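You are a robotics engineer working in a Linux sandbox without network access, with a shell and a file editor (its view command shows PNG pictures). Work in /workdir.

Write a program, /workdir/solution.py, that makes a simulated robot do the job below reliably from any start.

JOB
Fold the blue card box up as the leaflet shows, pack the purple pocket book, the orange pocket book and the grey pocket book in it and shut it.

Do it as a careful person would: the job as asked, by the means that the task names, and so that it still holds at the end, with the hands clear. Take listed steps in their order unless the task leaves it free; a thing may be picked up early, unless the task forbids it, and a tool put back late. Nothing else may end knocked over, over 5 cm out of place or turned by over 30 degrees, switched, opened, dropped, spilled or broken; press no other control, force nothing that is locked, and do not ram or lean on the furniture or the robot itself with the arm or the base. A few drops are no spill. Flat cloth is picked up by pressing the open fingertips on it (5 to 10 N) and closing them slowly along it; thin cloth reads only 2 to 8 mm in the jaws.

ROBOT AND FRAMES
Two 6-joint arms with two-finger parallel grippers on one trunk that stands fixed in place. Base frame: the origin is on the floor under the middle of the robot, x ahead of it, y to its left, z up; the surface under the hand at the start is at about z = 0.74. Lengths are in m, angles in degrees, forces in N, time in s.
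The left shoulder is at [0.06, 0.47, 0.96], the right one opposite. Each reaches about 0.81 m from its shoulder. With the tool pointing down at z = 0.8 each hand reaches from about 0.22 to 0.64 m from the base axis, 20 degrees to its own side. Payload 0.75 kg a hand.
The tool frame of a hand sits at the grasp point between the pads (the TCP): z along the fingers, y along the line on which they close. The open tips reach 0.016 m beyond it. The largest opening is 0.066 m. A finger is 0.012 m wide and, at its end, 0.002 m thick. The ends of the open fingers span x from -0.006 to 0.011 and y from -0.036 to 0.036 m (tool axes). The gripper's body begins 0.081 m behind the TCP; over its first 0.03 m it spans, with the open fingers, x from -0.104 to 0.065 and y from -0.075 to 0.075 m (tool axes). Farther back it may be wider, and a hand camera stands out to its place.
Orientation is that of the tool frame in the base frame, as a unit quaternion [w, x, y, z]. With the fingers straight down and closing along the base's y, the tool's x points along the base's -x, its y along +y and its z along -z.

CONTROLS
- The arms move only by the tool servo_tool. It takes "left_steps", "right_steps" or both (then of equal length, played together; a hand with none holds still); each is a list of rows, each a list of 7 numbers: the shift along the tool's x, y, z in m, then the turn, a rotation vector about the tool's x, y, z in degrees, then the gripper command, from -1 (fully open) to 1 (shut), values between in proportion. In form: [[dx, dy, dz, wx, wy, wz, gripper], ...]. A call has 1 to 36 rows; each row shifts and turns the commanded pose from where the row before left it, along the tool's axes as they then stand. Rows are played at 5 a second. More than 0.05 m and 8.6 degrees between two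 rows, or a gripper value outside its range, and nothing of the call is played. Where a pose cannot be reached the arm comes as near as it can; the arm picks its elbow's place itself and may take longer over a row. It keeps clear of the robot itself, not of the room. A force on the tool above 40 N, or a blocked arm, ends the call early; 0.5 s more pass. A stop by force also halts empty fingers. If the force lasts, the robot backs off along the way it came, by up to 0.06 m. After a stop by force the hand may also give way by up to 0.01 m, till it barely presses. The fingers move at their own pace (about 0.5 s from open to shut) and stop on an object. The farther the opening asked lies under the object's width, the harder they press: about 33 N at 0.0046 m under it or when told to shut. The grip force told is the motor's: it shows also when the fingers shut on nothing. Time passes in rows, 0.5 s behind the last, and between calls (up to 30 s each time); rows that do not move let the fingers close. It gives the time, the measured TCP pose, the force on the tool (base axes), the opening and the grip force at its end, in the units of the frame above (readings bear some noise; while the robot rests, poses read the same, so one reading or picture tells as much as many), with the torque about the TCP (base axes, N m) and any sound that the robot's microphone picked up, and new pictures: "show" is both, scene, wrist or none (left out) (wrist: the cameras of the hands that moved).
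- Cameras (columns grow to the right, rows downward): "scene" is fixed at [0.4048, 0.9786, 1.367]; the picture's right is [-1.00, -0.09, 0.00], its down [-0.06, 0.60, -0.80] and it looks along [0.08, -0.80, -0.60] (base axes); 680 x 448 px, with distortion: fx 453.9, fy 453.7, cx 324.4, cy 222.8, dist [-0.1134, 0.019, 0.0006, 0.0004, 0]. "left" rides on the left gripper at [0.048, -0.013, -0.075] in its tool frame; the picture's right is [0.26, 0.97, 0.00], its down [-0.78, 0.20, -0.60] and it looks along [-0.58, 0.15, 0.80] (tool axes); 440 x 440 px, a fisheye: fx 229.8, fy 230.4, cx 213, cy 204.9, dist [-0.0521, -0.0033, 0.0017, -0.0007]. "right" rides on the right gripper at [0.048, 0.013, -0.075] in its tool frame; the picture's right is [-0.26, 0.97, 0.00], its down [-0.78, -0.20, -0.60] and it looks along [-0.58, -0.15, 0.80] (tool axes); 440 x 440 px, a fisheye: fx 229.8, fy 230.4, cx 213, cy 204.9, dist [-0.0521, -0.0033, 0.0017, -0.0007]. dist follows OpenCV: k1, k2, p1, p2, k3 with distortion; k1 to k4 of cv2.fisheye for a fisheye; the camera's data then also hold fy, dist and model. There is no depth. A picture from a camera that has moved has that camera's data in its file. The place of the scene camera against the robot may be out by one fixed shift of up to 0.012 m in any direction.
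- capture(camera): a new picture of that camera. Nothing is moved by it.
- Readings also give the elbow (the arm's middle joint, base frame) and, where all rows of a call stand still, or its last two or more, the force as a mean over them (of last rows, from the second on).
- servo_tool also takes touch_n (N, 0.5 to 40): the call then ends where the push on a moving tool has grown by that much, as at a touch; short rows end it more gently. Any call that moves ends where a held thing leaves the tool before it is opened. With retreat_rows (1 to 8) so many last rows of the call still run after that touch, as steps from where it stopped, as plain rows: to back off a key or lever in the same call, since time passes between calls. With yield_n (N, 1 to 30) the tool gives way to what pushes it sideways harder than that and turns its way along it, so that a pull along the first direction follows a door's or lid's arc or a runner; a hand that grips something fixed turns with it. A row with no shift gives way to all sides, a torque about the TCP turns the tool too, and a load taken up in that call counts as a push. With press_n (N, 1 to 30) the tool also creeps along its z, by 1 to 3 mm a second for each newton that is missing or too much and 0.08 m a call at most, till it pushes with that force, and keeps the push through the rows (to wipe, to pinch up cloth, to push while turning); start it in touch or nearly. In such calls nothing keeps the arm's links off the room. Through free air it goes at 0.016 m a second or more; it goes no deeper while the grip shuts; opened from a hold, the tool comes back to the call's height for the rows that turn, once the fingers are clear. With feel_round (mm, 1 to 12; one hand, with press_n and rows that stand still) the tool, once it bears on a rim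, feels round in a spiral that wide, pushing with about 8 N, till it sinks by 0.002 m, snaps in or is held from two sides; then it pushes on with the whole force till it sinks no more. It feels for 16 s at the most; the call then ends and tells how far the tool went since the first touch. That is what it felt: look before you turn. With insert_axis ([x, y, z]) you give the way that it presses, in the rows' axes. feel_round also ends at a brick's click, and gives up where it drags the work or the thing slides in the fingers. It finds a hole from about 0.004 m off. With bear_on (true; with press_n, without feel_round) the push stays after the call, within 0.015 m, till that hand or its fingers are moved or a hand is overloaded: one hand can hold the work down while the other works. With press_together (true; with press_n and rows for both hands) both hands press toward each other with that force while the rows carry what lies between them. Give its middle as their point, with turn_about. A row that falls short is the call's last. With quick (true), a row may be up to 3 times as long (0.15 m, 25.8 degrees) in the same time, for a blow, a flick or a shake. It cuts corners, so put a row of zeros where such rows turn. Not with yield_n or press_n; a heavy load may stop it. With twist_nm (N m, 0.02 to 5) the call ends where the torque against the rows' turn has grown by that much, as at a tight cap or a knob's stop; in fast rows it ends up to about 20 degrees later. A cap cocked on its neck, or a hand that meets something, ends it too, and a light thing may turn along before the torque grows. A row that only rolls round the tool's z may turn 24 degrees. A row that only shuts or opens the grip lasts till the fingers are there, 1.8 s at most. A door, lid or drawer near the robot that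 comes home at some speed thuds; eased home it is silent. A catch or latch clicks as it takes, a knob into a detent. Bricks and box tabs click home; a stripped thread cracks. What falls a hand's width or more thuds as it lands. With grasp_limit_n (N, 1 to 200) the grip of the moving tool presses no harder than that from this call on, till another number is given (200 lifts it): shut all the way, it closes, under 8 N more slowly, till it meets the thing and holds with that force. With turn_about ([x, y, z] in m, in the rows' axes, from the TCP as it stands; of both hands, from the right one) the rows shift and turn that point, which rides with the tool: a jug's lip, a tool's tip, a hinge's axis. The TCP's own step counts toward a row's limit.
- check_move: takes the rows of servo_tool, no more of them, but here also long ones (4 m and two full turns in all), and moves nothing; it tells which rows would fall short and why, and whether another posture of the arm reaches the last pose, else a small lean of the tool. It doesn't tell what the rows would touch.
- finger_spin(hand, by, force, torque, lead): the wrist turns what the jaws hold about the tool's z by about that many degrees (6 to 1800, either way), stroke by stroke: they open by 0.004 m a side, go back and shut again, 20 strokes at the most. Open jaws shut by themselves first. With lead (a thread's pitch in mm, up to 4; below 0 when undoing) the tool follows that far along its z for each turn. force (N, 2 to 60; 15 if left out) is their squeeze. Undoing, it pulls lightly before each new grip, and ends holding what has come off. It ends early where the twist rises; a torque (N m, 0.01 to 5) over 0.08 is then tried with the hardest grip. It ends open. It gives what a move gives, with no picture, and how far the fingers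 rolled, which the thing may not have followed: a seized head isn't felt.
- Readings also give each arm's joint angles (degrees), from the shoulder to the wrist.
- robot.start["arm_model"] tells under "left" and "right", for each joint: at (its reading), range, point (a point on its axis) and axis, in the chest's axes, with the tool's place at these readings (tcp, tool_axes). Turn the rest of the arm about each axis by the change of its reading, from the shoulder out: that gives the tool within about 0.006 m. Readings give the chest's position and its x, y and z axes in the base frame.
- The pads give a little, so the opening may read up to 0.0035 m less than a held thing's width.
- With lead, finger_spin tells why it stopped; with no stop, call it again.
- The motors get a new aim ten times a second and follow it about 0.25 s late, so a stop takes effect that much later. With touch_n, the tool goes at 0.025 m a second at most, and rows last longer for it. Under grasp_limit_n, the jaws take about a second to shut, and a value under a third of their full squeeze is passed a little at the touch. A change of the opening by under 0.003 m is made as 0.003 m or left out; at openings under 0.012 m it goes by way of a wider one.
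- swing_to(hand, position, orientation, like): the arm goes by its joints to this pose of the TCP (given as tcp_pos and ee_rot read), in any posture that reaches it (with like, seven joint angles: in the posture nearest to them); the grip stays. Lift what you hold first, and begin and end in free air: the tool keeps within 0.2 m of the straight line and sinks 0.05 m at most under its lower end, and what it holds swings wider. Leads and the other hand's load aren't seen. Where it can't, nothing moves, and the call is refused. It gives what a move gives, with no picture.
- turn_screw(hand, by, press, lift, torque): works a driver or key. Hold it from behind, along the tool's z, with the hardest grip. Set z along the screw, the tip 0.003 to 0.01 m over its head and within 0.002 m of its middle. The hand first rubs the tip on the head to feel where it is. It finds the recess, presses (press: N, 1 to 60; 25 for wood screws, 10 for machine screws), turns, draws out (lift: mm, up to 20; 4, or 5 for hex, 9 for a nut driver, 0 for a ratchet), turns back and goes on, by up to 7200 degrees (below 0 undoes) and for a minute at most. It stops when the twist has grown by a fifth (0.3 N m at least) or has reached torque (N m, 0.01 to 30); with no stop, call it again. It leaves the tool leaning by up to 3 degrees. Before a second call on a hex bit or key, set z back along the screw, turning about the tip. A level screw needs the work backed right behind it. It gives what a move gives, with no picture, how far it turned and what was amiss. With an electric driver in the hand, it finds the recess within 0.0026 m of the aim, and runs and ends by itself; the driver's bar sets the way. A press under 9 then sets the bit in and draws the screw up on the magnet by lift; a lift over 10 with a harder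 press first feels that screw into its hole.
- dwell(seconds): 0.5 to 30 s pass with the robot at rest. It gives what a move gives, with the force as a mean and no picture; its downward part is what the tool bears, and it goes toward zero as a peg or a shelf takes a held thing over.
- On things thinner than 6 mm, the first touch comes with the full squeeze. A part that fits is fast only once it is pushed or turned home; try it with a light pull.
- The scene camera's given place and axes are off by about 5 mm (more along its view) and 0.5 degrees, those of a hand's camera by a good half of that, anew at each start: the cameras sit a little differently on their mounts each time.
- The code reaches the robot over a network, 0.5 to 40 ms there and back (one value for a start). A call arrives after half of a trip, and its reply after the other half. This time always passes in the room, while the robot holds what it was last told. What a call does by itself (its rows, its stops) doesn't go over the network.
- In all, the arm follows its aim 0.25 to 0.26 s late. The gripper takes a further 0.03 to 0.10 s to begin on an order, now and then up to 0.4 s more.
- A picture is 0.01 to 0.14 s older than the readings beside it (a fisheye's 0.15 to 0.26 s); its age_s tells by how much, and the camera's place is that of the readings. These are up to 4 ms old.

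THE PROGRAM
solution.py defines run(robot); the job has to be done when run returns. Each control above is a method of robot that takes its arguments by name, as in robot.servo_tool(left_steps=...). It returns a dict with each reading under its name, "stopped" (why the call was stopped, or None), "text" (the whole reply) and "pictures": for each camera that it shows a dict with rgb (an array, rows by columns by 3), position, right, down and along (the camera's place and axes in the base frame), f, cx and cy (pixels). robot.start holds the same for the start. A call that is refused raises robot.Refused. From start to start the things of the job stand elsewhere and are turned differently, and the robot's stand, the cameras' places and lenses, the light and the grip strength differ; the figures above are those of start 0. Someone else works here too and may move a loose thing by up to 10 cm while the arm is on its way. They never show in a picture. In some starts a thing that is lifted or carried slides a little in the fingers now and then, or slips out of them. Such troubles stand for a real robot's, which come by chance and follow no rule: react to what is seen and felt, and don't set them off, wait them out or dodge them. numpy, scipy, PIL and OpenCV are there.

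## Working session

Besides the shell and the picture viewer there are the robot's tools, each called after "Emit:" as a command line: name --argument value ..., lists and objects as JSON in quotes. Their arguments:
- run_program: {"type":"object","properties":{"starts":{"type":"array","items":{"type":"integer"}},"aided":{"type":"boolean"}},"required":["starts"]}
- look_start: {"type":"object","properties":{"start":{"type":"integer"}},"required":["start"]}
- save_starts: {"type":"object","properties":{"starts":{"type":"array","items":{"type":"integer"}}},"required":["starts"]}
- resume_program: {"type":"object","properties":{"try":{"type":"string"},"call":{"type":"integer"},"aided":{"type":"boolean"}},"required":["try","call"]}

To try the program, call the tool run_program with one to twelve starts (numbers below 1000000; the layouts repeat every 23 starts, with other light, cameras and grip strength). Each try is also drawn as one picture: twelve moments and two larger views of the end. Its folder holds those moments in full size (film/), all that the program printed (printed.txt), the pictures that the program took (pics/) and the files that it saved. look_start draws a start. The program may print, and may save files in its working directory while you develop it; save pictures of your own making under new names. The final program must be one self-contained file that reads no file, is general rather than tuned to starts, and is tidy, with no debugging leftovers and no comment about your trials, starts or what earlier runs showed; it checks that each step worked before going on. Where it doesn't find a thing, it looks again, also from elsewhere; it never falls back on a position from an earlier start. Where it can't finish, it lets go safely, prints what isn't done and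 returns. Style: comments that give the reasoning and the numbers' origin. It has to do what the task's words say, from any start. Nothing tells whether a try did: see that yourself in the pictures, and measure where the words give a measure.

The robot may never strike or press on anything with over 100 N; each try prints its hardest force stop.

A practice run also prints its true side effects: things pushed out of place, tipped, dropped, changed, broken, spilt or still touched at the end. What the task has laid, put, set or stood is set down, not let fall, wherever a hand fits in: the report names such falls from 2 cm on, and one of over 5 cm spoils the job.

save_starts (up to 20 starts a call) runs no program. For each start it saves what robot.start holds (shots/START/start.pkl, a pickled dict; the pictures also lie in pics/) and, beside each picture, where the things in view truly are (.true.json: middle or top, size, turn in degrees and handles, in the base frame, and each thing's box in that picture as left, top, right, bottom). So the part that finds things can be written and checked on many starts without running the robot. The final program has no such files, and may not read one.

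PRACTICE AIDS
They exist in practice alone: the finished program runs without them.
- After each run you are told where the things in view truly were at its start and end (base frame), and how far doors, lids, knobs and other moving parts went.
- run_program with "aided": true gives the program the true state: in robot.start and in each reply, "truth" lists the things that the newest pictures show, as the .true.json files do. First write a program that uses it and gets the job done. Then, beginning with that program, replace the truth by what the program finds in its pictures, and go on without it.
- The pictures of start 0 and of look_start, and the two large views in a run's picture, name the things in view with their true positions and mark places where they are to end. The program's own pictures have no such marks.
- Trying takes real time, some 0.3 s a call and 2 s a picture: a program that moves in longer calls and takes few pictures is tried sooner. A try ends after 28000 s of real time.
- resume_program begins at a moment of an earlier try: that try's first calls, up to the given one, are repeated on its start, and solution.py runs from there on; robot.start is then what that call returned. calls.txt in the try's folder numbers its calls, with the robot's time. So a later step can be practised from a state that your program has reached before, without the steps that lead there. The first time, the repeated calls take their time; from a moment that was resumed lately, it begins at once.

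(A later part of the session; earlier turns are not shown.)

```bash
cd /workdir && wc -l src/*.py dev/*.py && cat src/10_base.py src/20_arm.py
```

```text
   127 src/10_base.py
   312 src/20_arm.py
    63 src/30_cam.py
    73 src/35_box.py
   149 src/40_blank.py
    68 src/45_books.py
   153 src/50_survey.py
   249 src/60_bench.py
   224 src/70_fold.py
   119 src/75_pack.py
    30 dev/e1.py
    12 dev/e10.py
    14 dev/e11.py
    37 dev/e12.py
     6 dev/e13.py
    13 dev/e14.py
     7 dev/e15.py
    21 dev/e16.py
    14 dev/e17.py
    19 dev/e18.py
    17 dev/e2.py
    11 dev/e3.py
    13 dev/e4.py
    17 dev/e5.py
     8 dev/e6.py
    12 dev/e7.py
    21 dev/e8.py
    33 dev/e9.py
     6 dev/f1.py
    19 dev/f2.py
    64 dev/harness.py
    16 dev/hooks.py
   200 dev/job0.py
    77 dev/lib0.py
     6 dev/rep.py
  2230 total
import copy
import re

import cv2
import numpy as np
from scipy.ndimage import map_coordinates
from scipy.spatial.transform import Rotation

# Lengths are in mm and angles in degrees throughout; only the robot's calls use metres.
TABLE = 740.0
X, Y, Z = np.eye(3)


class Failed(Exception):
    """A step that did not work and cannot be repaired."""


class Stopped(Failed):
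    """A move that the robot cut short."""


def vec(*values):
    return np.array(values, float)


def unit(v):
    return np.asarray(v, float) / np.linalg.norm(v)


def sin(a):
    return np.sin(np.radians(a))


def cos(a):
    return np.cos(np.radians(a))


def atan2(y, x):
    return np.degrees(np.arctan2(y, x))


def wrap(a):
    return (a + 180.0) % 360.0 - 180.0


def rot_x(a):
    c, s = cos(a), sin(a)
    return np.array([[1, 0, 0], [0, c, -s], [0, s, c]])


def rot_y(a):
    c, s = cos(a), sin(a)
    return np.array([[c, 0, s], [0, 1, 0], [-s, 0, c]])


def rot_z(a):
    c, s = cos(a), sin(a)
    return np.array([[c, -s, 0], [s, c, 0], [0, 0, 1]])


def rot(turn):
    return cv2.Rodrigues(np.radians(np.asarray(turn, float)))[0]


def turn_of(R):
    return np.degrees(Rotation.from_matrix(R).as_rotvec())


def pose(R=np.eye(3), p=(0, 0, 0)):
    T = np.eye(4)
    T[:3, :3], T[:3, 3] = R, p
    return T


def up(height):
    return pose(p=Z * height)


def inverse(T):
    return pose(T[:3, :3].T, -T[:3, :3].T @ T[:3, 3])


def apply(T, points):
    return np.asarray(points, float) @ T[:3, :3].T + T[:3, 3]


def about(point, R):
    """The turn R about a point."""
    return pose(R, point - R @ point)


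def on_table(x, y, yaw):
    return pose(rot_z(yaw), (x, y, TABLE))


def yaw_of(T):
    return atan2(T[1, 0], T[0, 0])


def blend(A, B, u):
    turn = turn_of(A[:3, :3].T @ B[:3, :3])
    return pose(A[:3, :3] @ rot(turn * u), A[:3, 3] + (B[:3, 3] - A[:3, 3]) * u)


def apart(A, B):
    """Distance and angle between two poses."""
    return np.linalg.norm(A[:3, 3] - B[:3, 3]), np.linalg.norm(turn_of(A[:3, :3].T @ B[:3, :3]))


def axes(z, y):
    """Orientation with the given z axis and, as nearly as may be, the given y axis."""
    z = unit(z)
    y = unit(np.asarray(y, float) - z * (z @ y))
    return np.column_stack([np.cross(y, z), y, z])


def gauss_newton(residuals, x, rounds=5, robust=3.0):
    """Least squares on whitened residuals; those beyond `robust` sigma count less and less."""
    x = np.array(x, float)
    for n in range(rounds):
        e = residuals(x)
        J = np.column_stack([(residuals(x + d) - e) / 1e-3 for d in 1e-3 * np.eye(len(x))])
        w = 1 / (1 + (e / robust) ** 2) if n > 1 else np.ones(len(e))
        x -= np.linalg.solve(J.T @ (J * w[:, None]), J.T @ (w * e))
    return x


# ------------------------------------------------------------------------------------------ arms

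# Link lengths and joint ranges as robot.start["arm_model"] gives them. The upper arm is cranked.
UPPER_ARM, CRANK, FOREARM, HAND = 305.85, 11.227, 300.0, 199.7
JOINT_MIN = vec(-175, -104, 2, -175, -105, -175)
JOINT_MAX = vec(175, 70, 178, 175, 126, 175)
STRETCHED = 604.2    # from shoulder to wrist with the elbow bent by 20 degrees
WIDE = 66.0
# The middle of a fingertip's end in the tool frame, and the corner of it that the camera sees,
# which lies 1.8 mm outside the gripping face.
TIP = vec(2.3, 0, 16.5)
TIP_CORNER = vec(7.4, 1.8, 17.0)
# Friction makes each joint rest this far behind its command; at the shoulder it grows with the
# load. Shoulder and elbow also sag under the arm's weight (degrees, and degrees per N m).
PLAY = vec(0.12, 0.05, 0.38, 0.2, 0.26, 0.2)
PLAY_PER_LOAD = vec(0, 0.09, 0, 0, 0, 0)
SAG_PER_LOAD = vec(0, 0.1, 0.1, 0.3, 0.3, 0)
GIVE = vec(0.5, 0.22, 0.25, 0.6, 0.6, 0)

DOWN = axes(-Z, Y)


def tool_at(point, R, local=TIP):
    """The tool pose with orientation R that puts a point of the tool at a given place."""
    return pose(R, np.asarray(point, float) - R @ local)


def finger(side, opening, margin=0):
    """Points round a finger, in the tool frame. It grows wider and thicker towards the hand."""
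    return np.array([(TIP[0] + x * (7 + 22 * u + margin), side * (opening / 2 + y), TIP[2] + margin - 97 * u)
                     for u in np.linspace(0, 1, 5) for x in (-1, 1) for y in (-margin, 3 + 39 * u + margin)])


# The gripper's body with its camera, and the wrist.
BODY = np.array([(x, y, z) for x in (-104, 65) for y in (-30, 30) for z in (-70, -111)]
                + [(x, y, -230) for x in (-40, 40) for y in (-40, 40)])
HAND_POINTS = np.vstack([finger(-1, WIDE), finger(1, WIDE), BODY])
# The robot's own stand reaches this far forward and this high.
STAND_FRONT, STAND_TOP = 180.0, 845.0


class Arm:
    """One arm: its kinematics, the errors of its readings, and moves that allow for friction."""

    def __init__(self, link, name):
        self.link, self.name = link, name
        self.sign = 1 if name == "right" else -1
        self.shoulder = vec(60, -470 * self.sign, 960)
        self.offsets = np.zeros(6)      # true joint angles minus their readings
        self.bias = np.zeros((2, 6))    # lag not yet in the model, moving down and moving up
        self.heading = np.zeros(6)      # the way each joint last moved
        self.push = np.zeros(3)         # the force that the fingertips are to exert, in N
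        self.opening = link.reply[name + "_opening"] * 1000
        self.aim = self.reading()       # the joint readings that the last row was to bring
        self.command = self.aim - self.lag(self.aim, self.heading)
        picture = link.robot.start["pictures"][name]
        self.given_mount = inverse(self.forward(self.reading())) @ Camera(picture).pose
        self.mount = self.given_mount

    def chain(self, q):
        """The tool's pose, the elbow, the wrist and the six joint axes."""
        turret = rot_z(self.sign * q[0])
        elbow = self.shoulder + UPPER_ARM * (turret @ rot_y(q[1] + CRANK))[:, 2]
        forearm = turret @ rot_y(q[1] + q[2])
        wrist = elbow + FOREARM * forearm[:, 2]
        rolled = forearm @ rot_z(self.sign * q[3])
        R = rolled @ rot_y(q[4]) @ rot_z(self.sign * q[5])
        joint_axes = np.array([self.sign * Z, turret[:, 1], turret[:, 1],
                               self.sign * forearm[:, 2], rolled[:, 1], self.sign * R[:, 2]])
        return pose(R, wrist + HAND * R[:, 2]), elbow, wrist, joint_axes

    def forward(self, q):
        return self.chain(q)[0]

    def joints(self, T, near=None):
        """Joint angles for a tool pose, elbow up; None if it is too far away."""
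        w = T[:3, 3] - HAND * T[:3, 2] - self.shoulder
        d = np.linalg.norm(w)
        if not 20 < d < UPPER_ARM + FOREARM - 0.1:
            return None
        yaw, slope = atan2(w[1], w[0]), atan2(np.hypot(w[0], w[1]), w[2])
        upper = slope - np.degrees(np.arccos((UPPER_ARM**2 + d * d - FOREARM**2) / (2 * UPPER_ARM * d)))
        fore = slope + np.degrees(np.arccos((FOREARM**2 + d * d - UPPER_ARM**2) / (2 * FOREARM * d)))
        M = (rot_z(yaw) @ rot_y(fore)).T @ T[:3, :3]
        pitch = np.degrees(np.arccos(np.clip(M[2, 2], -1, 1)))
        roll, spin = self.sign * atan2(M[1, 2], M[0, 2]), self.sign * atan2(M[2, 1], -M[2, 0])
        first = [self.sign * yaw, upper - CRANK, fore - upper + CRANK]
        options = [vec(*first, roll, pitch, spin), vec(*first, roll + 180, -pitch, spin + 180)]
        if near is None:
            return options[0]
        return min((near + wrap(q - near) for q in options), key=lambda q: np.abs(q - near).sum())

    def ease(self, poses):
        """The room, in degrees or mm, that is left at the tightest pose of a path; below 0 it fails."""
        room, q = np.inf, None
        for T in poses:
            q = self.joints(T, q)
            if q is None:
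                return -100.0
            hand = apply(T, HAND_POINTS)
            stand = np.maximum(hand[:, 0] - STAND_FRONT, hand[:, 2] - STAND_TOP).min()
            # The elbow and the wrist also keep away from their stretched, singular postures.
            room = min(room, stand, *(q - JOINT_MIN), *(JOINT_MAX - q), q[2] - 20, q[4] - 12)
            if room < 0:
                break
        return room

    def reading(self):
        """The joint readings, sharpened with the TCP position, which is told more finely."""
        reply = self.link.reply
        q = np.delete(np.array(reply[self.name + "_joint angles"], float), 2)
        T, elbow, wrist, joint_axes = self.chain(q)
        pivots = np.array([self.shoulder, self.shoulder, elbow, wrist, wrist, wrist])
        J = np.radians(np.cross(joint_axes, T[:3, 3] - pivots)).T
        miss = np.array(reply[self.name + "_tcp_pos"]) * 1000 - T[:3, 3]
        return q + np.linalg.solve(J.T @ J + 4 * np.eye(6), J.T @ miss)

    def pose(self):
        """Where the tool truly is."""
        return self.forward(self.reading() + self.offsets)

    def gap(self):
        return self.link.reply[self.name + "_opening"] * 1000

    def lag(self, q, heading):
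        """Reading minus command for joints that came to rest moving the given way."""
        T, elbow, wrist, joint_axes = self.chain(q)
        pivots = np.array([self.shoulder, self.shoulder, elbow, wrist, wrist, wrist])
        contact = (joint_axes * np.cross(apply(T, TIP) - pivots, -self.push / 1000)).sum(1)
        load = np.zeros(6)
        # Upper arm, forearm and hand: rough masses in kg, their centres, the joints that bear them.
        for mass, centre, n in ((0.8, 0.3 * self.shoulder + 0.7 * elbow, 2),
                                (0.75, 0.45 * elbow + 0.55 * wrist, 3),
                                (0.9, wrist + T[:3, :3] @ vec(-20, 0, 80), 6)):
            load[:n] += (joint_axes * np.cross(centre - pivots, -0.00981 * mass * Z)).sum(1)[:n]
        bias = self.bias[0] * (1 - heading) / 2 + self.bias[1] * (1 + heading) / 2
        return SAG_PER_LOAD * load + GIVE * contact - heading * (PLAY + PLAY_PER_LOAD * np.abs(load + contact)) + bias

    def commands(self, stops, speed, turn_speed):
        """Joint and grip commands that take the true tool through (pose, opening) stops.

        Speeds are per row."""
        here, steps = self.forward(self.aim + self.offsets), []
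        for goal, opening in stops:
            self.opening = self.opening if opening is None else opening
            distance, angle = apart(here, goal)
            count = int(max(1, np.ceil(distance / speed - 0.01), np.ceil(angle / turn_speed - 0.01)))
            for n in range(1, count + 1):
                q = self.joints(blend(here, goal, n / count), self.aim + self.offsets)
                if q is None:
                    raise Failed("a pose is out of the %s arm's reach" % self.name)
                change = q - self.offsets - self.aim
                # A joint that has next to nothing to do stays put, held by its friction.
                moves = np.abs(change) > 0.05
                self.heading = np.where(moves, np.sign(change), self.heading)
                self.aim = self.aim + change * moves
                steps.append((self.aim - self.lag(self.aim, self.heading), self.grip()))
            here = goal
        return steps

    def grip(self):
        return float(np.clip(1 - 2 * self.opening / WIDE, -1, 1))

    def rows_to(self, command, grip):
        step = inverse(self.forward(self.command)) @ self.forward(command)
        self.command = command
        shift, turn = step[:3, 3] / 1000, turn_of(step[:3, :3])
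        parts = int(max(1, np.ceil(np.linalg.norm(shift) / 0.049), np.ceil(np.linalg.norm(turn) / 8.5)))
        return [[float(v) for v in (*np.round([*rot(turn * n / parts).T @ shift, *turn], 7) / parts, grip)]
                for n in range(parts)]

    def follow(self, stops, speed=30.0, turn_speed=6.0, rest=0, push=(0, 0, 0), **options):
        """Play a path through (pose, opening) stops while the fingertips push with a force."""
        self.push = np.asarray(push, float)
        steps = self.commands(stops, speed, turn_speed)
        steps += steps[-1:] * rest
        while steps:
            rows, done = [], []
            for count, step in enumerate(steps):
                if len(rows) > 33:
                    break
                rows += self.rows_to(*step)
                done += [count + 1] * (len(rows) - len(done))
            reply = self.link.call("servo_tool", **{self.name + "_steps": rows}, **options)
            stopped = reply["stopped"]
            if not stopped and "out of reach" in reply["text"]:
                self.aim = self.reading()
                self.command = self.aim - self.lag(self.aim, self.heading)
                raise Stopped("the %s arm fell short of a pose" % self.name)
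            if stopped:
                # The robot then takes the measured pose as its command. Card that slides off a
                # finger also ends a call, which does no harm: the path goes on from that row.
                self.command = self.reading()
                if "left the tool" not in stopped:
                    self.aim = self.command
                    raise Stopped("the %s arm was %s" % (self.name, stopped))
                row = re.search(r"row (\d+)", stopped)
                done = done[:int(row.group(1))] if row else done
            steps = steps[done[-1]:]

    def learn_lag(self):
        """After a move through free air, what is left of the error belongs to the lag."""
        q = self.reading()
        left = np.clip(q - self.command - self.lag(q, self.heading), -0.5, 0.5)
        for j, way in enumerate(self.heading):
            if way:
                self.bias[int(way > 0), j] += 0.6 * left[j]
                self.bias[int(way < 0), j] += 0.15 * left[j]
        self.aim = q

    def move(self, goal, opening=None, within=None, **options):
        """Go straight to a pose; with `within`, correct until the fingertips are that near."""
        # The last stretch is slow, or the joints overshoot and stick anywhere within their play.
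        here = self.forward(self.aim + self.offsets)
        distance, angle = apart(here, goal)
        share = 1 / max(distance / 3, angle / 0.7, 1)
        ease = [(blend(here, goal, 1 - n * share), opening) for n in (4, 1) if n * share < 1]
        self.follow(ease + [(goal, opening)], **options)
        self.learn_lag()
        for _ in range(4 if within else 0):
            if np.linalg.norm(apply(self.pose(), TIP) - apply(goal, TIP)) < within:
                break
            self.follow([(goal, None)])
            self.learn_lag()

    def here(self):
        """The pose that the last move was to bring."""
        return self.forward(self.aim + self.offsets)

    def raised(self, T, height):
        """A pose lifted until its fingertips are this far over the table, and drawn in if too far out."""
        T = up(max(0, TABLE + height - apply(T, TIP)[2])) @ T
        wrist = T[:3, 3] - HAND * T[:3, 2] - self.shoulder
        excess = np.hypot(*wrist[:2]) - np.sqrt(STRETCHED ** 2 - wrist[2] ** 2)
        return pose(p=-max(0, excess) * unit(wrist * (1, 1, 0))) @ T

    def rise(self, height, opening=None):
        if opening or apply(self.here(), TIP)[2] < TABLE + height - 1:
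            self.follow([(self.raised(self.here(), min(h, height)), opening) for h in np.arange(60, height + 60, 60)])

    def travel(self, goal, opening=None, straight=False):
        """Swing to a pose joint by joint, the fingertips never below the lower end of the way.

        With `straight` they keep to the straight line, and go more gently."""
        here = self.here()
        start, end = self.aim + self.offsets, self.joints(goal)
        if end is None:
            raise Failed("a pose is out of the %s arm's reach" % self.name)
        floor = min(apply(here, TIP)[2], apply(goal, TIP)[2]) - TABLE
        stops = [here]
        for u in np.linspace(0, 1, 141):
            T = self.forward(start + (end - start) * u)
            if straight:
                T = tool_at((1 - u) * apply(here, TIP) + u * apply(goal, TIP), T[:3, :3])
            T = self.raised(T, floor)
            distance, angle = apart(stops[-1], T)
            if distance > (18 if straight else 35) or angle > 5.5:
                stops.append(T)
        self.follow([(T, opening) for T in stops[1:] + [goal]], speed=48, turn_speed=8.4)

    def view_pose(self, target, distance, across):
        """The most upright pose that puts a point in the picture's clear part, beyond the fingers.

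        The jaws lie along `across`; None if there is no such pose."""
        tangent = unit(np.cross(target - self.shoulder, Z))
        for lean in range(0, 51, 10):
            options = [tool_at(target, rot(tangent * lean) @ axes(-Z, way * np.asarray(across)), vec(8, 0, distance))
                       for way in (1, -1)]
            options = [T for T in options if self.ease([T]) > 5]
            if options:
                return min(options, key=lambda T: np.abs(self.joints(T) - self.aim).max())
        return None

    def go(self, goal, height, opening=None):
        """Rise to a height over the table, unless the goal is near, and swing to above the goal."""
        here = self.here()
        if apart(here, goal)[1] > 12 or np.linalg.norm((apply(here, TIP) - apply(goal, TIP))[:2]) > 12:
            self.rise(height)
            self.travel(self.raised(goal, height), opening)

    def park(self):
        """High in front of its own shoulder the arm is out of the other's way."""
        self.go(tool_at((280, self.shoulder[1], TABLE + 280), DOWN), 200)

    def look(self):
        """A picture from the hand's camera, placed where the calibration puts it."""
        # The picture is up to 0.26 s old, so the arm first comes fully to rest.
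        reply = self.link.call("servo_tool", show="wrist", **{self.name + "_steps": [[0.0] * 6 + [self.grip()]]})
        camera = Camera(reply["pictures"][self.name])
        camera.joints = self.reading()
        camera.opening = reply[self.name + "_opening"] * 1000
        camera.pose = self.pose() @ self.mount
        # In strong light the fingers look brown, so they are blacked out.
        camera.rgb = camera.raw.copy()
        for side in (-1, 1):
            pixels = camera.project(finger(side, camera.opening, 3), self.mount)
            cv2.fillConvexPoly(camera.rgb, cv2.convexHull(pixels.astype(np.int32)), (0, 0, 0))
        return camera


class Link:
    """The robot's calls, keeping the latest readings."""

    def __init__(self, robot):
        self.robot, self.reply = robot, robot.start

    def call(self, control, **arguments):
        reply = getattr(self.robot, control)(**arguments)
        self.reply = {**self.reply, **reply}
        return reply
```

```bash
cd /workdir && cat src/35_box.py src/60_bench.py
```

```text
# ------------------------------------------------------------------------------- the box's model

def mirrored(half):
    return half + [(-x, y) for x, y in half[::-1]]


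# Each panel of the flat blank: the panel it hangs on, the way out from its crease, the crease's
# distance from the box's middle, and its outline. All were measured in hand camera pictures.
PANELS = {
    "base": (None, None, 0, mirrored([(106.5, -64), (106.5, 64)])),
    "front wall": ("base", -Y, 64, mirrored([(106.2, -112.1), (106.2, -64)])),
    "wall top": ("front wall", -Y, 112.1, mirrored([(104.2, -118.9), (106.2, -112.1)])),
    "inner wall": ("wall top", -Y, 118.9, mirrored([(101, -165.3), (104.2, -118.9)])),
    "back wall": ("base", Y, 64, mirrored([(106.2, 64), (106.2, 112.1)])),
    "lid": ("back wall", Y, 112.1, mirrored([(102.2, 112.1), (102.2, 230)])),
    "lid flap": ("lid", Y, 230, mirrored([(96.3, 230), (86.3, 269.1)])),
}
for hand, sign in (("left", -1), ("right", 1)):
    for part, parent, outward, crease, outline in (
            ("side", "base", sign * X, 106.5, [(106.5, -60.8), (154.8, -60.8), (154.8, 60.8), (106.5, 60.8)]),
            ("front ear", hand + " side", -Y, 60.8,
             [(109.8, -120.7), (143.5, -120.7), (153, -100), (153, -60.8), (109.8, -60.8)]),
            ("back ear", hand + " side", Y, 60.8, [(110, 60.8), (152.8, 60.8), (152.8, 95.3), (143.2, 116), (110, 116)]),
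            ("lid wing", "lid", sign * X, 102, [(102, 117.5), (115, 122.4), (126.7, 134.7), (137.2, 151.8),
                                                (142, 164.5), (142, 207.8), (102, 222.8)])):
        PANELS[hand + " " + part] = (parent, outward, crease, [(sign * x, y) for x, y in outline[::sign]])
WALL_MIDDLE = -60.7    # y of the middle of the double front wall, once it is rolled


def depth(name):
    """From a panel's crease to its far edge."""
    _, outward, crease, outline = PANELS[name]
    return (np.array(outline) @ outward[:2]).max() - crease


class Box:
    """Where the box lies and how far each crease is folded. All methods work in the box frame."""

    def __init__(self, place, angles=None):
        self.place = place
        self.angles = {**dict.fromkeys(PANELS, 0.0), **(angles or {})}

    def folded(self, angles):
        """A copy with some creases at other angles."""
        return Box(self.place, {**self.angles, **angles})

    def frame(self, name):
        """Takes a panel's points from the flat blank to where they now are."""
        parent, outward, crease, _ = PANELS[name]
        if parent is None:
            return np.eye(4)
        fold = rot(vec(outward[1], -outward[0], 0) * self.angles[name])
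        return self.frame(parent) @ about(outward * crease + Z * CARD / 2, fold)

    def crease(self, name):
        """A frame on a crease: x out along the unfolded panel, z out of the card's inner face.

        On a wing it lies opposite the straight part of the wing's edge."""
        parent, outward, crease, _ = PANELS[name]
        R = np.column_stack([outward, np.cross(Z, outward), Z])
        return self.frame(parent) @ pose(R, outward * crease + Z * CARD / 2 + Y * 186 * name.endswith("wing"))

    def edge(self, name):
        """A point on a panel's far edge."""
        _, outward, crease, _ = PANELS[name]
        return apply(self.frame(name), outward * (crease + depth(name)) + Z * CARD / 2)

    def corners(self):
        """For each panel, the corners of both its faces."""
        return [apply(self.frame(name), [(x, y, z) for z in (0, CARD) for x, y in panel[3]])
                for name, panel in PANELS.items()]


# ------------------------------------------------------------- looking, reaching, moving the box

class Bench:
    """Both arms and all that is known of the scene."""

    def __init__(self, robot):
        self.link = Link(robot)
        self.left, self.right = Arm(self.link, "left"), Arm(self.link, "right")
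        self.box = self.table = None
        self.books = {}       # books on the table, in the base frame
        self.aboard = {}      # books on the box, in the box frame
        self.locked = False   # whether the front wall's tabs are home

    def use(self, arm):
        """Clear the other arm out of this one's way."""
        (self.right if arm is self.left else self.left).park()
        return arm

    def survey(self, arm, place):
        """Look at the flat blank from several postures, and calibrate the arm on its known outline."""
        middle = apply(place, (0, 25, 0))
        heading = rot_z(atan2(*(middle - arm.shoulder)[1::-1]))
        views, tips = [], []
        # The tool's lean sideways and towards the shoulder, its spin and its distance.
        for side, lean, spin, distance in ((0, 0, 0, 200), (0, -30, 0, 190), (35, 0, -60, 160), (0, 15, -85, 130),
                                           (-35, 0, 0, 160), (-20, -15, 85, 150), (0, 15, 60, 130), (0, 0, 0, 100)):
            # A blank that is out of reach is looked at from farther back and more aslant.
            for far in np.linspace(0, 1, 21):
                R = heading @ rot((side * (1 - 0.7 * far), lean - (55 + lean) * far, 0)) @ rot_z(spin) @ DOWN
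                T = tool_at(middle, R, vec(-10 + 50 * far, 0, distance + 280 * far))
                if arm.ease([T]) > 4:
                    arm.travel(T, 50)
                    camera = arm.look()
                    _, rough = match_blank(camera, place[:2, 3], vec(110, 110), yaw_of(place) + np.arange(-12, 13, 2))
                    seen, information, agreeing = fit_blank(camera, rough)
                    if agreeing > 120:
                        views.append((camera, seen, information))
                        tips += find_tips(camera, arm.mount)
                    break
        if len(views) < 4:
            return None, []
        place, misfit = calibrate(arm, views, tips, place)
        say(arm.name, len(views), len(tips), round(misfit, 1), arm.offsets, arm.mount[:3, 3])
        # Views that disagree mean that the blank was moved in between.
        return place if misfit < 4 else None, [camera for camera, _, _ in views]

    def find_blank(self):
        """Find the blank and calibrate both arms on it. Returns the pictures, or None if it moved meanwhile."""
        self.use(self.left).park()
        scene = Camera(self.link.call("capture", camera="scene")["pictures"]["scene"])
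        _, place = match_blank(scene, vec(430, 50), vec(250, 550), np.arange(0, 360, 4))
        arms, places, cameras = (self.left, self.right), [], []
        for arm in arms:
            place, views = self.survey(self.use(arm), place)
            if place is None:
                return None
            places.append(place)
            cameras += [(arm, camera) for camera in views]
        # No view shows how an arm is turned about its shoulder; but both arms have seen the same blank.
        levers = [np.radians(np.cross(Z, T[:3, 3] - arm.shoulder))[:2] for arm, T in zip(arms, places)]
        turns = np.linalg.solve(np.column_stack([levers[0], -levers[1]]), (places[1] - places[0])[:2, 3])
        say("turns", turns, yaw_of(places[0]) + turns[0] - yaw_of(places[1]) - turns[1])
        if np.abs(turns).max() > 3:
            return None
        for arm, turn in zip(arms, turns):
            arm.offsets[0] += arm.sign * turn
        self.box = Box(about(self.left.shoulder, rot_z(turns[0])) @ places[0])
        return [camera.placed(arm.forward(camera.joints + arm.offsets) @ arm.mount) for arm, camera in cameras]

    def find_things(self):
        """Find the blank and the books, and map the table."""
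        cameras = self.find_blank() or self.find_blank() or self.find_blank()
        if not cameras:
            raise Failed("the flat blank is not to be seen")
        cameras += self.find_books(PACKING_ORDER)
        self.table = Table(cameras, self.box.place, self.books.values())

    def find_books(self, colours):
        """Look over the whole table in reach, then closely at the likeliest places of each book."""
        cameras, guesses = [], {colour: [] for colour in colours}
        for x, y in ((350, -130), (580, -130), (580, -380), (350, -380), (350, 20), (550, 100), (580, 370), (350, 300)):
            arm = self.use(self.right if y < 0 else self.left)
            T = arm.view_pose(vec(x, y, TABLE), 300, Y)
            if T is not None:
                arm.go(T, max(200, self.headroom()), WIDE)
                cameras.append(arm.look())
                for colour in colours:
                    guesses[colour].append(find_book(cameras[-1], colour, on_table(x, y, 0), (170, 280)))
        for colour in colours:
            # Views that see it at the same place back each other up.
            votes = [sum(score ** 3 for other, score in guesses[colour] if apart(book, other)[0] < 20) + own / 10
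                     for book, own in guesses[colour]]
            ranked = [guesses[colour][n] for n in np.argsort(votes)[::-1]]
            say(colour, [(round(float(s), 2), *B[:2, 3].astype(int).tolist()) for B, s in ranked[:4]])
            for book, score in ranked[:4]:
                if score < 0.7:
                    book = self.inspect(self.right if book[1, 3] < 0 else self.left, colour, book)
                if book is not None:
                    self.note(colour, book)
                    break
            else:
                raise Failed("the %s book is nowhere to be seen" % colour)
        return cameras

    def inspect(self, arm, colour, book):
        """Look down on a place; the book's pose if it lies thereabouts."""
        for distance, reach, least in ((170, 25, 0.45), (270, 130, 0.55)):
            T = arm.view_pose(book[:3, 3], max(distance, self.headroom() + 45), book[:3, 0])
            if T is not None:
                self.use(arm).go(T, self.headroom(), WIDE)
                arm.follow([(T, WIDE)])
                found, score = find_book(arm.look(), colour, book, reach)
                self.check_book(colour, found, score)
                if score > least:
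                    return found
        return None

    def note(self, colour, book):
        """Remember where a book lies: on the table, or on the box and so moving with it."""
        self.books.pop(colour, None)
        self.aboard.pop(colour, None)
        book = on_table(*book[:2, 3], yaw_of(book))
        local = inverse(self.box.place) @ book
        if abs(local[0, 3]) < 105 and -60 < local[1, 3] < 230:
            self.aboard[colour] = up(CARD) @ local
        else:
            self.books[colour] = book

    def whereabouts(self, colour):
        return self.box.place @ self.aboard[colour] if colour in self.aboard else self.books[colour]

    def headroom(self):
        """A height over the table at which the fingertips clear the box."""
        return max(100, np.vstack(self.box.corners())[:, 2].max() + 30)

    def see(self, loose=None, focus=(0, 30, 0)):
        """Look at the box and update its place and angles. `loose` gives angles to try for creases."""
        arm, loose = self.left, loose or {}
        for attempt in range(3):
            across = arm.here()[:3, 1] if attempt == 0 else self.box.place[:3, 2 - attempt]
            T = arm.view_pose(apply(self.box.place, focus), self.headroom() + 110 + 40 * attempt, across)
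            if T is None:
                continue
            arm.go(T, self.headroom(), WIDE)
            arm.follow([(T, WIDE)])
            camera = arm.look()
            # The wider search is for a box that was pushed aside.
            for reach, turn in ((30, 4), (150, 90)):
                box, agreement = match_box(camera, self.box, loose, reach, turn)
                if agreement <= 0.85:
                    self.check_box(box, agreement, 0)
                if agreement > 0.85:
                    box, agreeing = fit_box(camera, box, loose)
                    self.check_box(box, agreement, agreeing)
                    if agreeing > 50:
                        self.box = box
                        return
        raise Failed("the box does not look as it should")

    def reach(self, *needs, pressed=()):
        """Make sure that the arms can do some moves, if need be by sliding the box on the table.

        Each need is (arm, options, way), where way(option) lists tool poses in the box frame.
        `pressed` lists points that the table has to bear. Returns the best option of each need."""
        needs = [(arm, [(option, way(option)) for option in options]) for arm, options, way in needs]

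        def feasible(place, room):
            return all(any(arm.ease(place @ T for T in way) > room for _, way in ways) for arm, ways in needs)

        def merit(arm, way):
            # Of the options that are easy enough, the one with the least swing of the joints wins.
            room = arm.ease(self.box.place @ T for T in way)
            return room if room < 8 else min(room, 25) + 10 - np.abs(arm.joints(self.box.place @ way[0]) - arm.aim).max() / 36

        for _ in range(4):
            if feasible(self.box.place, 2.5) and self.borne(self.box.place, pressed, 0):
                return [max(ways, key=lambda item: merit(arm, item[1]))[0] for arm, ways in needs]
            places = list(self.places(pressed))
            goal = next((place for room in (10, 4) for place in places if feasible(place, room)), None)
            if goal is None:
                break
            self.slide(goal)
        raise Failed("the box cannot be brought within reach")

    def borne(self, place, pressed, margin):
        """Whether the table bears the box, its books and the points that are pressed."""
        middle = np.mean([(0, 30, 0)] + [book[:3, 3] for book in self.aboard.values()], 0)
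        return (inside(self.table.firm, [apply(place, middle)]) > 45 + margin
                and all(inside(self.table.firm, [apply(place, p)]) > margin for p in pressed))

    def places(self, pressed):
        """The places to which the box can safely be slid, the nearest first."""
        start, corners = self.box.place, np.vstack(self.box.corners())
        rim = np.vstack([apply(self.box.frame(name), RIMS[name][0, ::5]) for name in PANELS] + [corners])
        room = self.table.room([apply(book, BOOK_CORNERS) for book in self.books.values()], overhang=True)
        least_room = min(12, room(apply(start, rim)))
        least_x = min(STAND_FRONT + 20, apply(start, corners)[:, 0].min())
        shifts = np.arange(-195, 196, 15)
        places = [pose(p=(x, y, 0)) @ start @ about(50 * Y, rot_z(turn)) for x in shifts for y in shifts for turn in range(-40, 41, 10)]
        for place in sorted(places, key=lambda place: (apply(place - start, corners[::4]) ** 2).sum()):
            if (apply(place, corners)[:, 0].min() >= least_x and self.borne(place, pressed, 12)
                    and all(room(apply(T, rim)) >= max(least_room, 3) for T in (place, blend(start, place, 0.5)))):
                yield place

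    def slide(self, goal):
        """Slide the box: by a wall that stands, or else by pressing on its base."""
        arm, start = self.use(self.left), self.box.place
        say("slide", goal[:2, 3], round(yaw_of(goal)))
        holds = [tool_at((0, WALL_MIDDLE, 22), rot_y(tilt) @ axes(-Z, way * Y))
                 for tilt in (0, -25, 25) for way in (1, -1) if self.locked]
        holds += [self.box.frame(side) @ tool_at(PANELS[side][1] * 128, rot_z(tilt) @ axes(-PANELS[side][1], way * Z))
                  for tilt in (0, -25, 25) for side in ("left side", "right side") for way in (1, -1) if self.box.angles[side] > 70]
        gripped = bool(holds)
        holds = holds or [tool_at((0, y, CARD - 0.2), rot_z(spin) @ DOWN) for y in (45, 80) for spin in (0, 180)]
        holds = [T for T in holds if arm.ease([up(70) @ start @ T, start @ T, goal @ T, up(70) @ goal @ T]) > 0]
        if not holds:
            raise Failed("the box is out of reach")
        hold = holds[0]
        if gripped:
            self.approach(up(38) @ hold, 30)
            self.play([(hold, None)], speed=10)
            self.play([(hold, 0)], rest=2, grasp_limit_n=200)
            arm.follow([(blend(start, goal, u) @ hold, None) for u in (0.25, 0.5, 0.75, 1)], speed=10, turn_speed=3)
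            arm.follow([(goal @ hold, 24)], rest=1)
        else:
            self.approach(up(4) @ hold, WIDE)
            self.play([(hold, None)], speed=2)
            # The pads grip the card twice as well as the table does, which resists with about 4 N.
            drag = 4 * unit((goal @ hold - start @ hold)[:3, 3] + 1e-6)
            arm.follow([(start @ hold, None), (goal @ hold, None)], push=drag - 10 * Z, speed=8, turn_speed=3)
        arm.follow([(goal @ hold, None), (up(70) @ goal @ hold, None)])
        self.box.place = goal
        self.see()

    def approach(self, T, opening, arm=None):
        """Come down from above to a pose in the box frame."""
        arm, T = arm or self.left, self.box.place @ T
        arm.go(T, self.headroom(), opening)
        arm.move(T, opening, speed=20, within=1.0)

    def play(self, stops, push=(0, 0, 0), arm=None, **options):
        """Arm.follow for poses and a push in the box frame."""
        place = self.box.place
        (arm or self.left).follow([(place @ T, opening) for T, opening in stops], push=place[:3, :3] @ push, **options)

    def wait(self, seconds):
        self.link.call("dwell", seconds=seconds)
```

```bash
cd /workdir && cat src/70_fold.py dev/f2.py
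```

```text
# --------------------------------------------------------------------------------------- folding

def rest_angle(held):
    """Where a crease springs back to from the angle at which it was held for some seconds."""
    return 0.664 * (held - 14)


class Folder(Bench):
    """The folds that one hand makes in the card."""

    def let_go(self, arm):
        """Open a little, so as not to spread the card round the fingers, and rise."""
        arm.follow([(arm.here(), min(WIDE, max(arm.gap() + 12, 20)))], rest=1)
        arm.rise(self.headroom())

    def attempt(self, step, *arguments):
        """Do a step; if the robot cuts it short, get clear and return None."""
        try:
            return step(*arguments)
        except Stopped as stop:
            say(stop)
            for arm in (self.left, self.right):
                self.let_go(arm)
            return None

    def stroke(self, name, goal, rim, farthest):
        """Bend a crease towards an angle: one finger holds the card down before it, the other takes
        the far edge of the panel `rim` and is rocked up over the first.

        The holding finger stays within `farthest` of the crease. Returns the angle reached."""
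        arm, crease = self.use(self.left), self.box.crease(name)
        out, _, height = apply(inverse(crease), self.box.edge(rim))
        height = max(height, 0)
        length, angle = np.hypot(out, height), atan2(height, out)
        stand = np.clip(WIDE - (3.5 if length > 50 else 5) - max(0, out) - 1.5 * sin(angle), 5, farthest)

        def bend(tilt):
            return tilt + np.degrees(np.arcsin(min(1, (height + stand * sin(tilt)) / length)))

        def span(tilt, bent):
            return stand * cos(tilt) + length * cos(bent - tilt) - 2.5 * sin(tilt)

        def tool(way, tilt, opening, lift=0):
            # The holding fingertip rolls back a little as the hand rocks.
            return crease @ tool_at((-stand - 1.8 - 0.07 * max(tilt, 0), 0, 1.3 + lift), rot_y(-tilt) @ axes(-Z, way * X),
                                    TIP - Y * way * (opening / 2 + 1.8))

        top = 45 if angle < 42 else 35
        while bend(top) > goal and top > 10:
            top -= 1
        # At the top the jaws close further, until the edge would meet the holding finger.
        goal = min(goal, top + 88 + np.degrees(np.arcsin(min(1, (stand * cos(top) - 2.5 * sin(top) - 1.3) / length))))
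        closed = (stand * sin(goal) + 1.5 + 2.3 * cos(goal)) / sin(goal - top) if goal > top + 90 else span(top, goal)
        closed = max(closed, 12.5)
        pinch = max(span(top, bend(top)) - 12, closed, 30, stand * cos(top) + 12)
        flat = height < 6
        # To get at the edge of flat card, the outer fingertip has to come down to the table.
        low = -2.3 if flat else 0
        way, = self.reach((arm, (1, -1), lambda w: [tool(w, 0, WIDE, 80), *(tool(w, t, WIDE) for t in np.linspace(0, top, 4)),
                                                    tool(w, top, 20)]), pressed=apply(crease, [(0, 0, 0), (-stand, 0, 0)]))
        self.approach(tool(way, low, WIDE, 4), WIDE)
        self.play([(tool(way, low, WIDE), None)], speed=1.5)
        self.play([(tool(way, low, WIDE), None)], -11 * Z)
        first = max(span(0, angle), pinch)
        self.play([(tool(way, low, first), pinch)], -11 * Z, rest=6, grasp_limit_n=5)
        o1 = arm.gap()
        self.play([(tool(way, 0, first), None)], -21 * Z, turn_speed=1.2)
        press = -21 * Z - 3 * crease[:3, 0]
        tilts = np.linspace(0, top, 31 if flat else 16 if angle < 42 else 8)
        self.play([(tool(way, t, max(span(t, bend(t)), pinch)), None) for t in tilts], press, grasp_limit_n=9 if flat else 6)
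        free, reached = arm.gap() < pinch + 2, bend(top)
        self.rep("%s top %d d=%.0f o=%.1f/%.1f O=%.1f" % (name, top, stand, o1, first, span(top, reached)), crease)
        if free and height > 15:
            reached = goal
            if pinch > closed + 3:
                self.play([(tool(way, top, o), o) for o in np.arange(closed, pinch - 3, 4)[::-1]], press, rest=1, grasp_limit_n=15)
                self.rep("closed g=%.0f end=%.1f" % (goal, closed), crease)
        if height > 15 or not free:
            self.wait(6 if free else 3)
        openings = np.arange(WIDE, max(12, arm.gap() + 3), -6)[::-1]
        self.play([(tool(way, top, arm.gap() + 4), None)] + [(tool(way, top, min(WIDE, o + 6)), o) for o in openings], -12 * Z)
        self.play([(tool(way, t, WIDE), WIDE) for t in np.linspace(top, 0, 8)], -6 * Z, turn_speed=7)
        self.play([(tool(way, 0, WIDE, lift), None) for lift in (6, 70)], speed=20)
        # Card that was flat still resists at the top, unless the finger has slipped off its edge.
        return 0 if flat and free else reached

    def fold(self, name, goal, least, rim=None, farthest=46):
        """Bend a crease stroke by stroke, over to `goal`, until it stays at `least` or beyond."""
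        for _ in range(9):
            if self.box.angles[name] >= least:
                return
            reached = self.attempt(self.stroke, name, goal, rim or name, farthest)
            if reached:
                self.box.angles[name] = max(self.box.angles[name], rest_angle(reached))
            loose = {name: np.arange(-9 if rim else 0, 121, 3)}
            if rim and reached:
                # The crease between the two panels always takes this share of the bend.
                self.box.angles[rim] = 7
            if name.endswith("side") and reached and reached > 150:
                # Bent right over, a side presses its ears on the walls, which bends them back.
                self.box.angles.update({ear: -25 for ear in PANELS if PANELS[ear][0] == name})
            # A low panel's angle shows best from straight above, a steep one's from over the box's middle.
            self.see(loose, apply(self.box.crease(name), X * (20 if self.box.angles[name] < 45 else -75)))
            if reached == goal:
                goal += np.clip(least + 2 - self.box.angles[name], 3, 8)
        if self.box.angles[name] < least - 4:
            raise Failed("the %s does not stay folded" % name)

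    def turn_ear(self, name, goal):
        """Take an ear by its faces and swing it in. Returns whether it stayed in the jaws."""
        arm, (side, outward, crease, _) = self.use(self.left), PANELS[name]
        upward, start = PANELS[side][1], self.box.angles[name]

        def tool(way, angle, lift=0, ease=0):
            box = self.box.folded({side: min(self.box.angles[side] + 3 * ease, 92), name: angle})
            T = box.frame(name) @ tool_at(upward * (137 + lift) + outward * (crease + depth(name) - 17) + Z * CARD / 2, axes(-upward, way * Z))
            # The hand leans so as to press the side's far end on the table, against the box's turning along.
            pitch = np.cross(outward, Z) * (5 if "back" in name else 3) * ease
            return about(upward * 106.5 + outward * 64, rot(pitch)) @ T

        way, = self.reach((arm, (1, -1), lambda w: [tool(w, start, 60), *(tool(w, a) for a in np.linspace(start, goal, 7))]))
        self.approach(tool(way, start, 22), 30)
        self.play([(tool(way, start), None)], speed=8)
        self.play([(tool(way, start), 0)], rest=2, grasp_limit_n=200)
        held = 1 < arm.gap() < 4
        self.rep(name + " grip")
        if held:
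            self.play([(tool(way, start + (goal - start) * u, 0, u ** 0.5), None) for u in np.linspace(0, 1, 26)[1:]])
            self.rep("turned")
            self.wait(5)
            held = arm.gap() > 1
            self.box.angles[name] = rest_angle(goal)
            self.play([(tool(way, goal + (rest_angle(goal) - goal) * u, 0, 1 - u), None) for u in np.linspace(0, 1, 9)[1:]], turn_speed=8.4)
        self.let_go(arm)
        return held

    def fold_ear(self, name):
        def stays():
            side, outward = PANELS[name][:2]
            self.see({side: np.arange(70, 101, 2), name: np.arange(-45, 100, 3)}, outward * 70 + PANELS[side][1] * 30)
            return self.box.angles[name] > 60

        stays()
        if not any(all([self.attempt(self.turn_ear, name, 151), stays()]) for _ in range(3)):
            raise Failed("the %s does not stay folded" % name)

    def roll(self):
        """Push the front wall upright with one finger, then wrap its top over the ears and pinch it flat."""
        arm, angles = self.use(self.left), self.box.angles
        start, curl = angles["front wall"], angles["wall top"] + angles["inner wall"]

        def tool(way, wall, bend, opening, lean):
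            top = min(90, bend - angles["inner wall"])
            box = self.box.folded({"front wall": wall, "wall top": top, "inner wall": bend - top})
            return tool_at(apply(box.frame("inner wall"), (0, -151, 0)), rot_x(lean) @ axes(-Z, way * Y), TIP + Y * way * opening / 2)

        way, = self.reach((arm, (1, -1), lambda w: [up(30) @ tool(w, start, curl, 50, 15), tool(w, 90, 180, 12, 0)]))
        self.approach(up(15) @ tool(way, start, curl, 43, 15), 43)
        self.play([(tool(way, start, curl, 43, 15), None)], speed=4)
        self.rep("touch")
        for wall, bend, opening, lean in ((start + 6, 92, 43, 15), (70, 95, 43, 15), (78, 93, 43, 15), (85, 88, 43, 15),
                                          (90, 88, 43, 10), (90, 100, 43, 4), (90, 115, 39, 0), (90, 135, 32, 0),
                                          (90, 150, 25, 0), (90, 165, 18, 0)):
            self.play([(tool(way, wall, max(bend, curl + 8), opening, lean), opening)], speed=4, grasp_limit_n=200)
            self.rep("push")
        self.play([(tool(way, 90, 180, 10, 0), 0)], rest=3)
        self.rep("shut")
        self.wait(3)
        rolled = 6 < arm.gap() < 14
        if rolled:
            angles.update({name: 90 for name in PANELS if name.endswith(("side", "front ear", "front wall"))})
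            angles.update({"wall top": 72, "inner wall": 106})
        self.let_go(arm)
        return rolled

    def seat_tabs(self):
        """Pinch the double wall lightly and slide down it, which draws the tabs into their slots."""
        arm = self.use(self.left)

        def tool(way, height):
            return tool_at((0, WALL_MIDDLE, height), axes(-Z, way * Y))

        way, = self.reach((arm, (1, -1), lambda w: [tool(w, 90), tool(w, 14)]), pressed=[(0, -64, 0)])
        self.approach(tool(way, 62), 30)
        self.play([(tool(way, 25), None)], speed=8)
        self.play([(tool(way, 25), 0)], rest=6, grasp_limit_n=10)
        self.rep("pinch")
        self.play([(tool(way, 14), 0)], speed=1)
        self.rep("down")
        self.play([(tool(way, 16), 24)], rest=2)
        arm.rise(self.headroom())

    def press_ridge(self):
        """Press the wall's top flat. Returns how high it then stands."""
        arm = self.use(self.left)

        def tool(way, height):
            return tool_at((0, WALL_MIDDLE + 3, height), axes(-Z, way * X))

        way, = self.reach((arm, (1, -1), lambda w: [tool(w, 100), tool(w, 50)]), pressed=[(0, -64, 0)])
        self.approach(tool(way, 59), WIDE)
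        self.play([(tool(way, 52), None)], speed=2)
        for force in (8, 16, 23):
            self.play([(tool(way, 51), None)], -force * Z, rest=2)
        self.rep("ridge")
        self.wait(2)
        self.play([(tool(way, height), None) for height in (57, 100)])

    def lock_front(self):
        for _ in range(4):
            if self.attempt(self.roll):
                break
            self.see({"front wall": np.arange(30, 91, 2)}, (0, 0, 0))
        else:
            raise Failed("the front wall is not rolled")
        self.see()
        self.mark("rolled")
        self.seat_tabs()
        self.press_ridge()
        self.box.angles.update({"wall top": 90, "inner wall": 90})
        self.locked = True
        self.see()


def steps(J):
    yield 'found',J.find_things
    yield 'side1',lambda:J.fold('left side',163,89)
    yield 'sides',lambda:J.fold('right side',163,89)
    yield 'weight',J.weigh_down
    yield 'ears',lambda:[J.fold_ear(n+' ear') for n in ('right front','right back','left back','left front')]
    yield 'inner',lambda:J.fold('wall top',135,61,'inner wall',36)
    yield 'front',lambda:J.fold('front wall',95,44,None,5)
    yield 'locked',J.lock_front
    yield 'packed',J.pack
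    yield 'wings',lambda:[J.fold(n+' lid wing',156,88) for n in ('left','right')]
    yield 'flap',lambda:J.fold('lid flap',165,96)
def main(robot):
    J=revive(robot,Packer) if RESUME else Packer(robot); go=not RESUME
    for name,f in steps(J):
        if go:
            f(); J.mark(name)
            if name==UNTIL: break
        go=go or name==FROM
```

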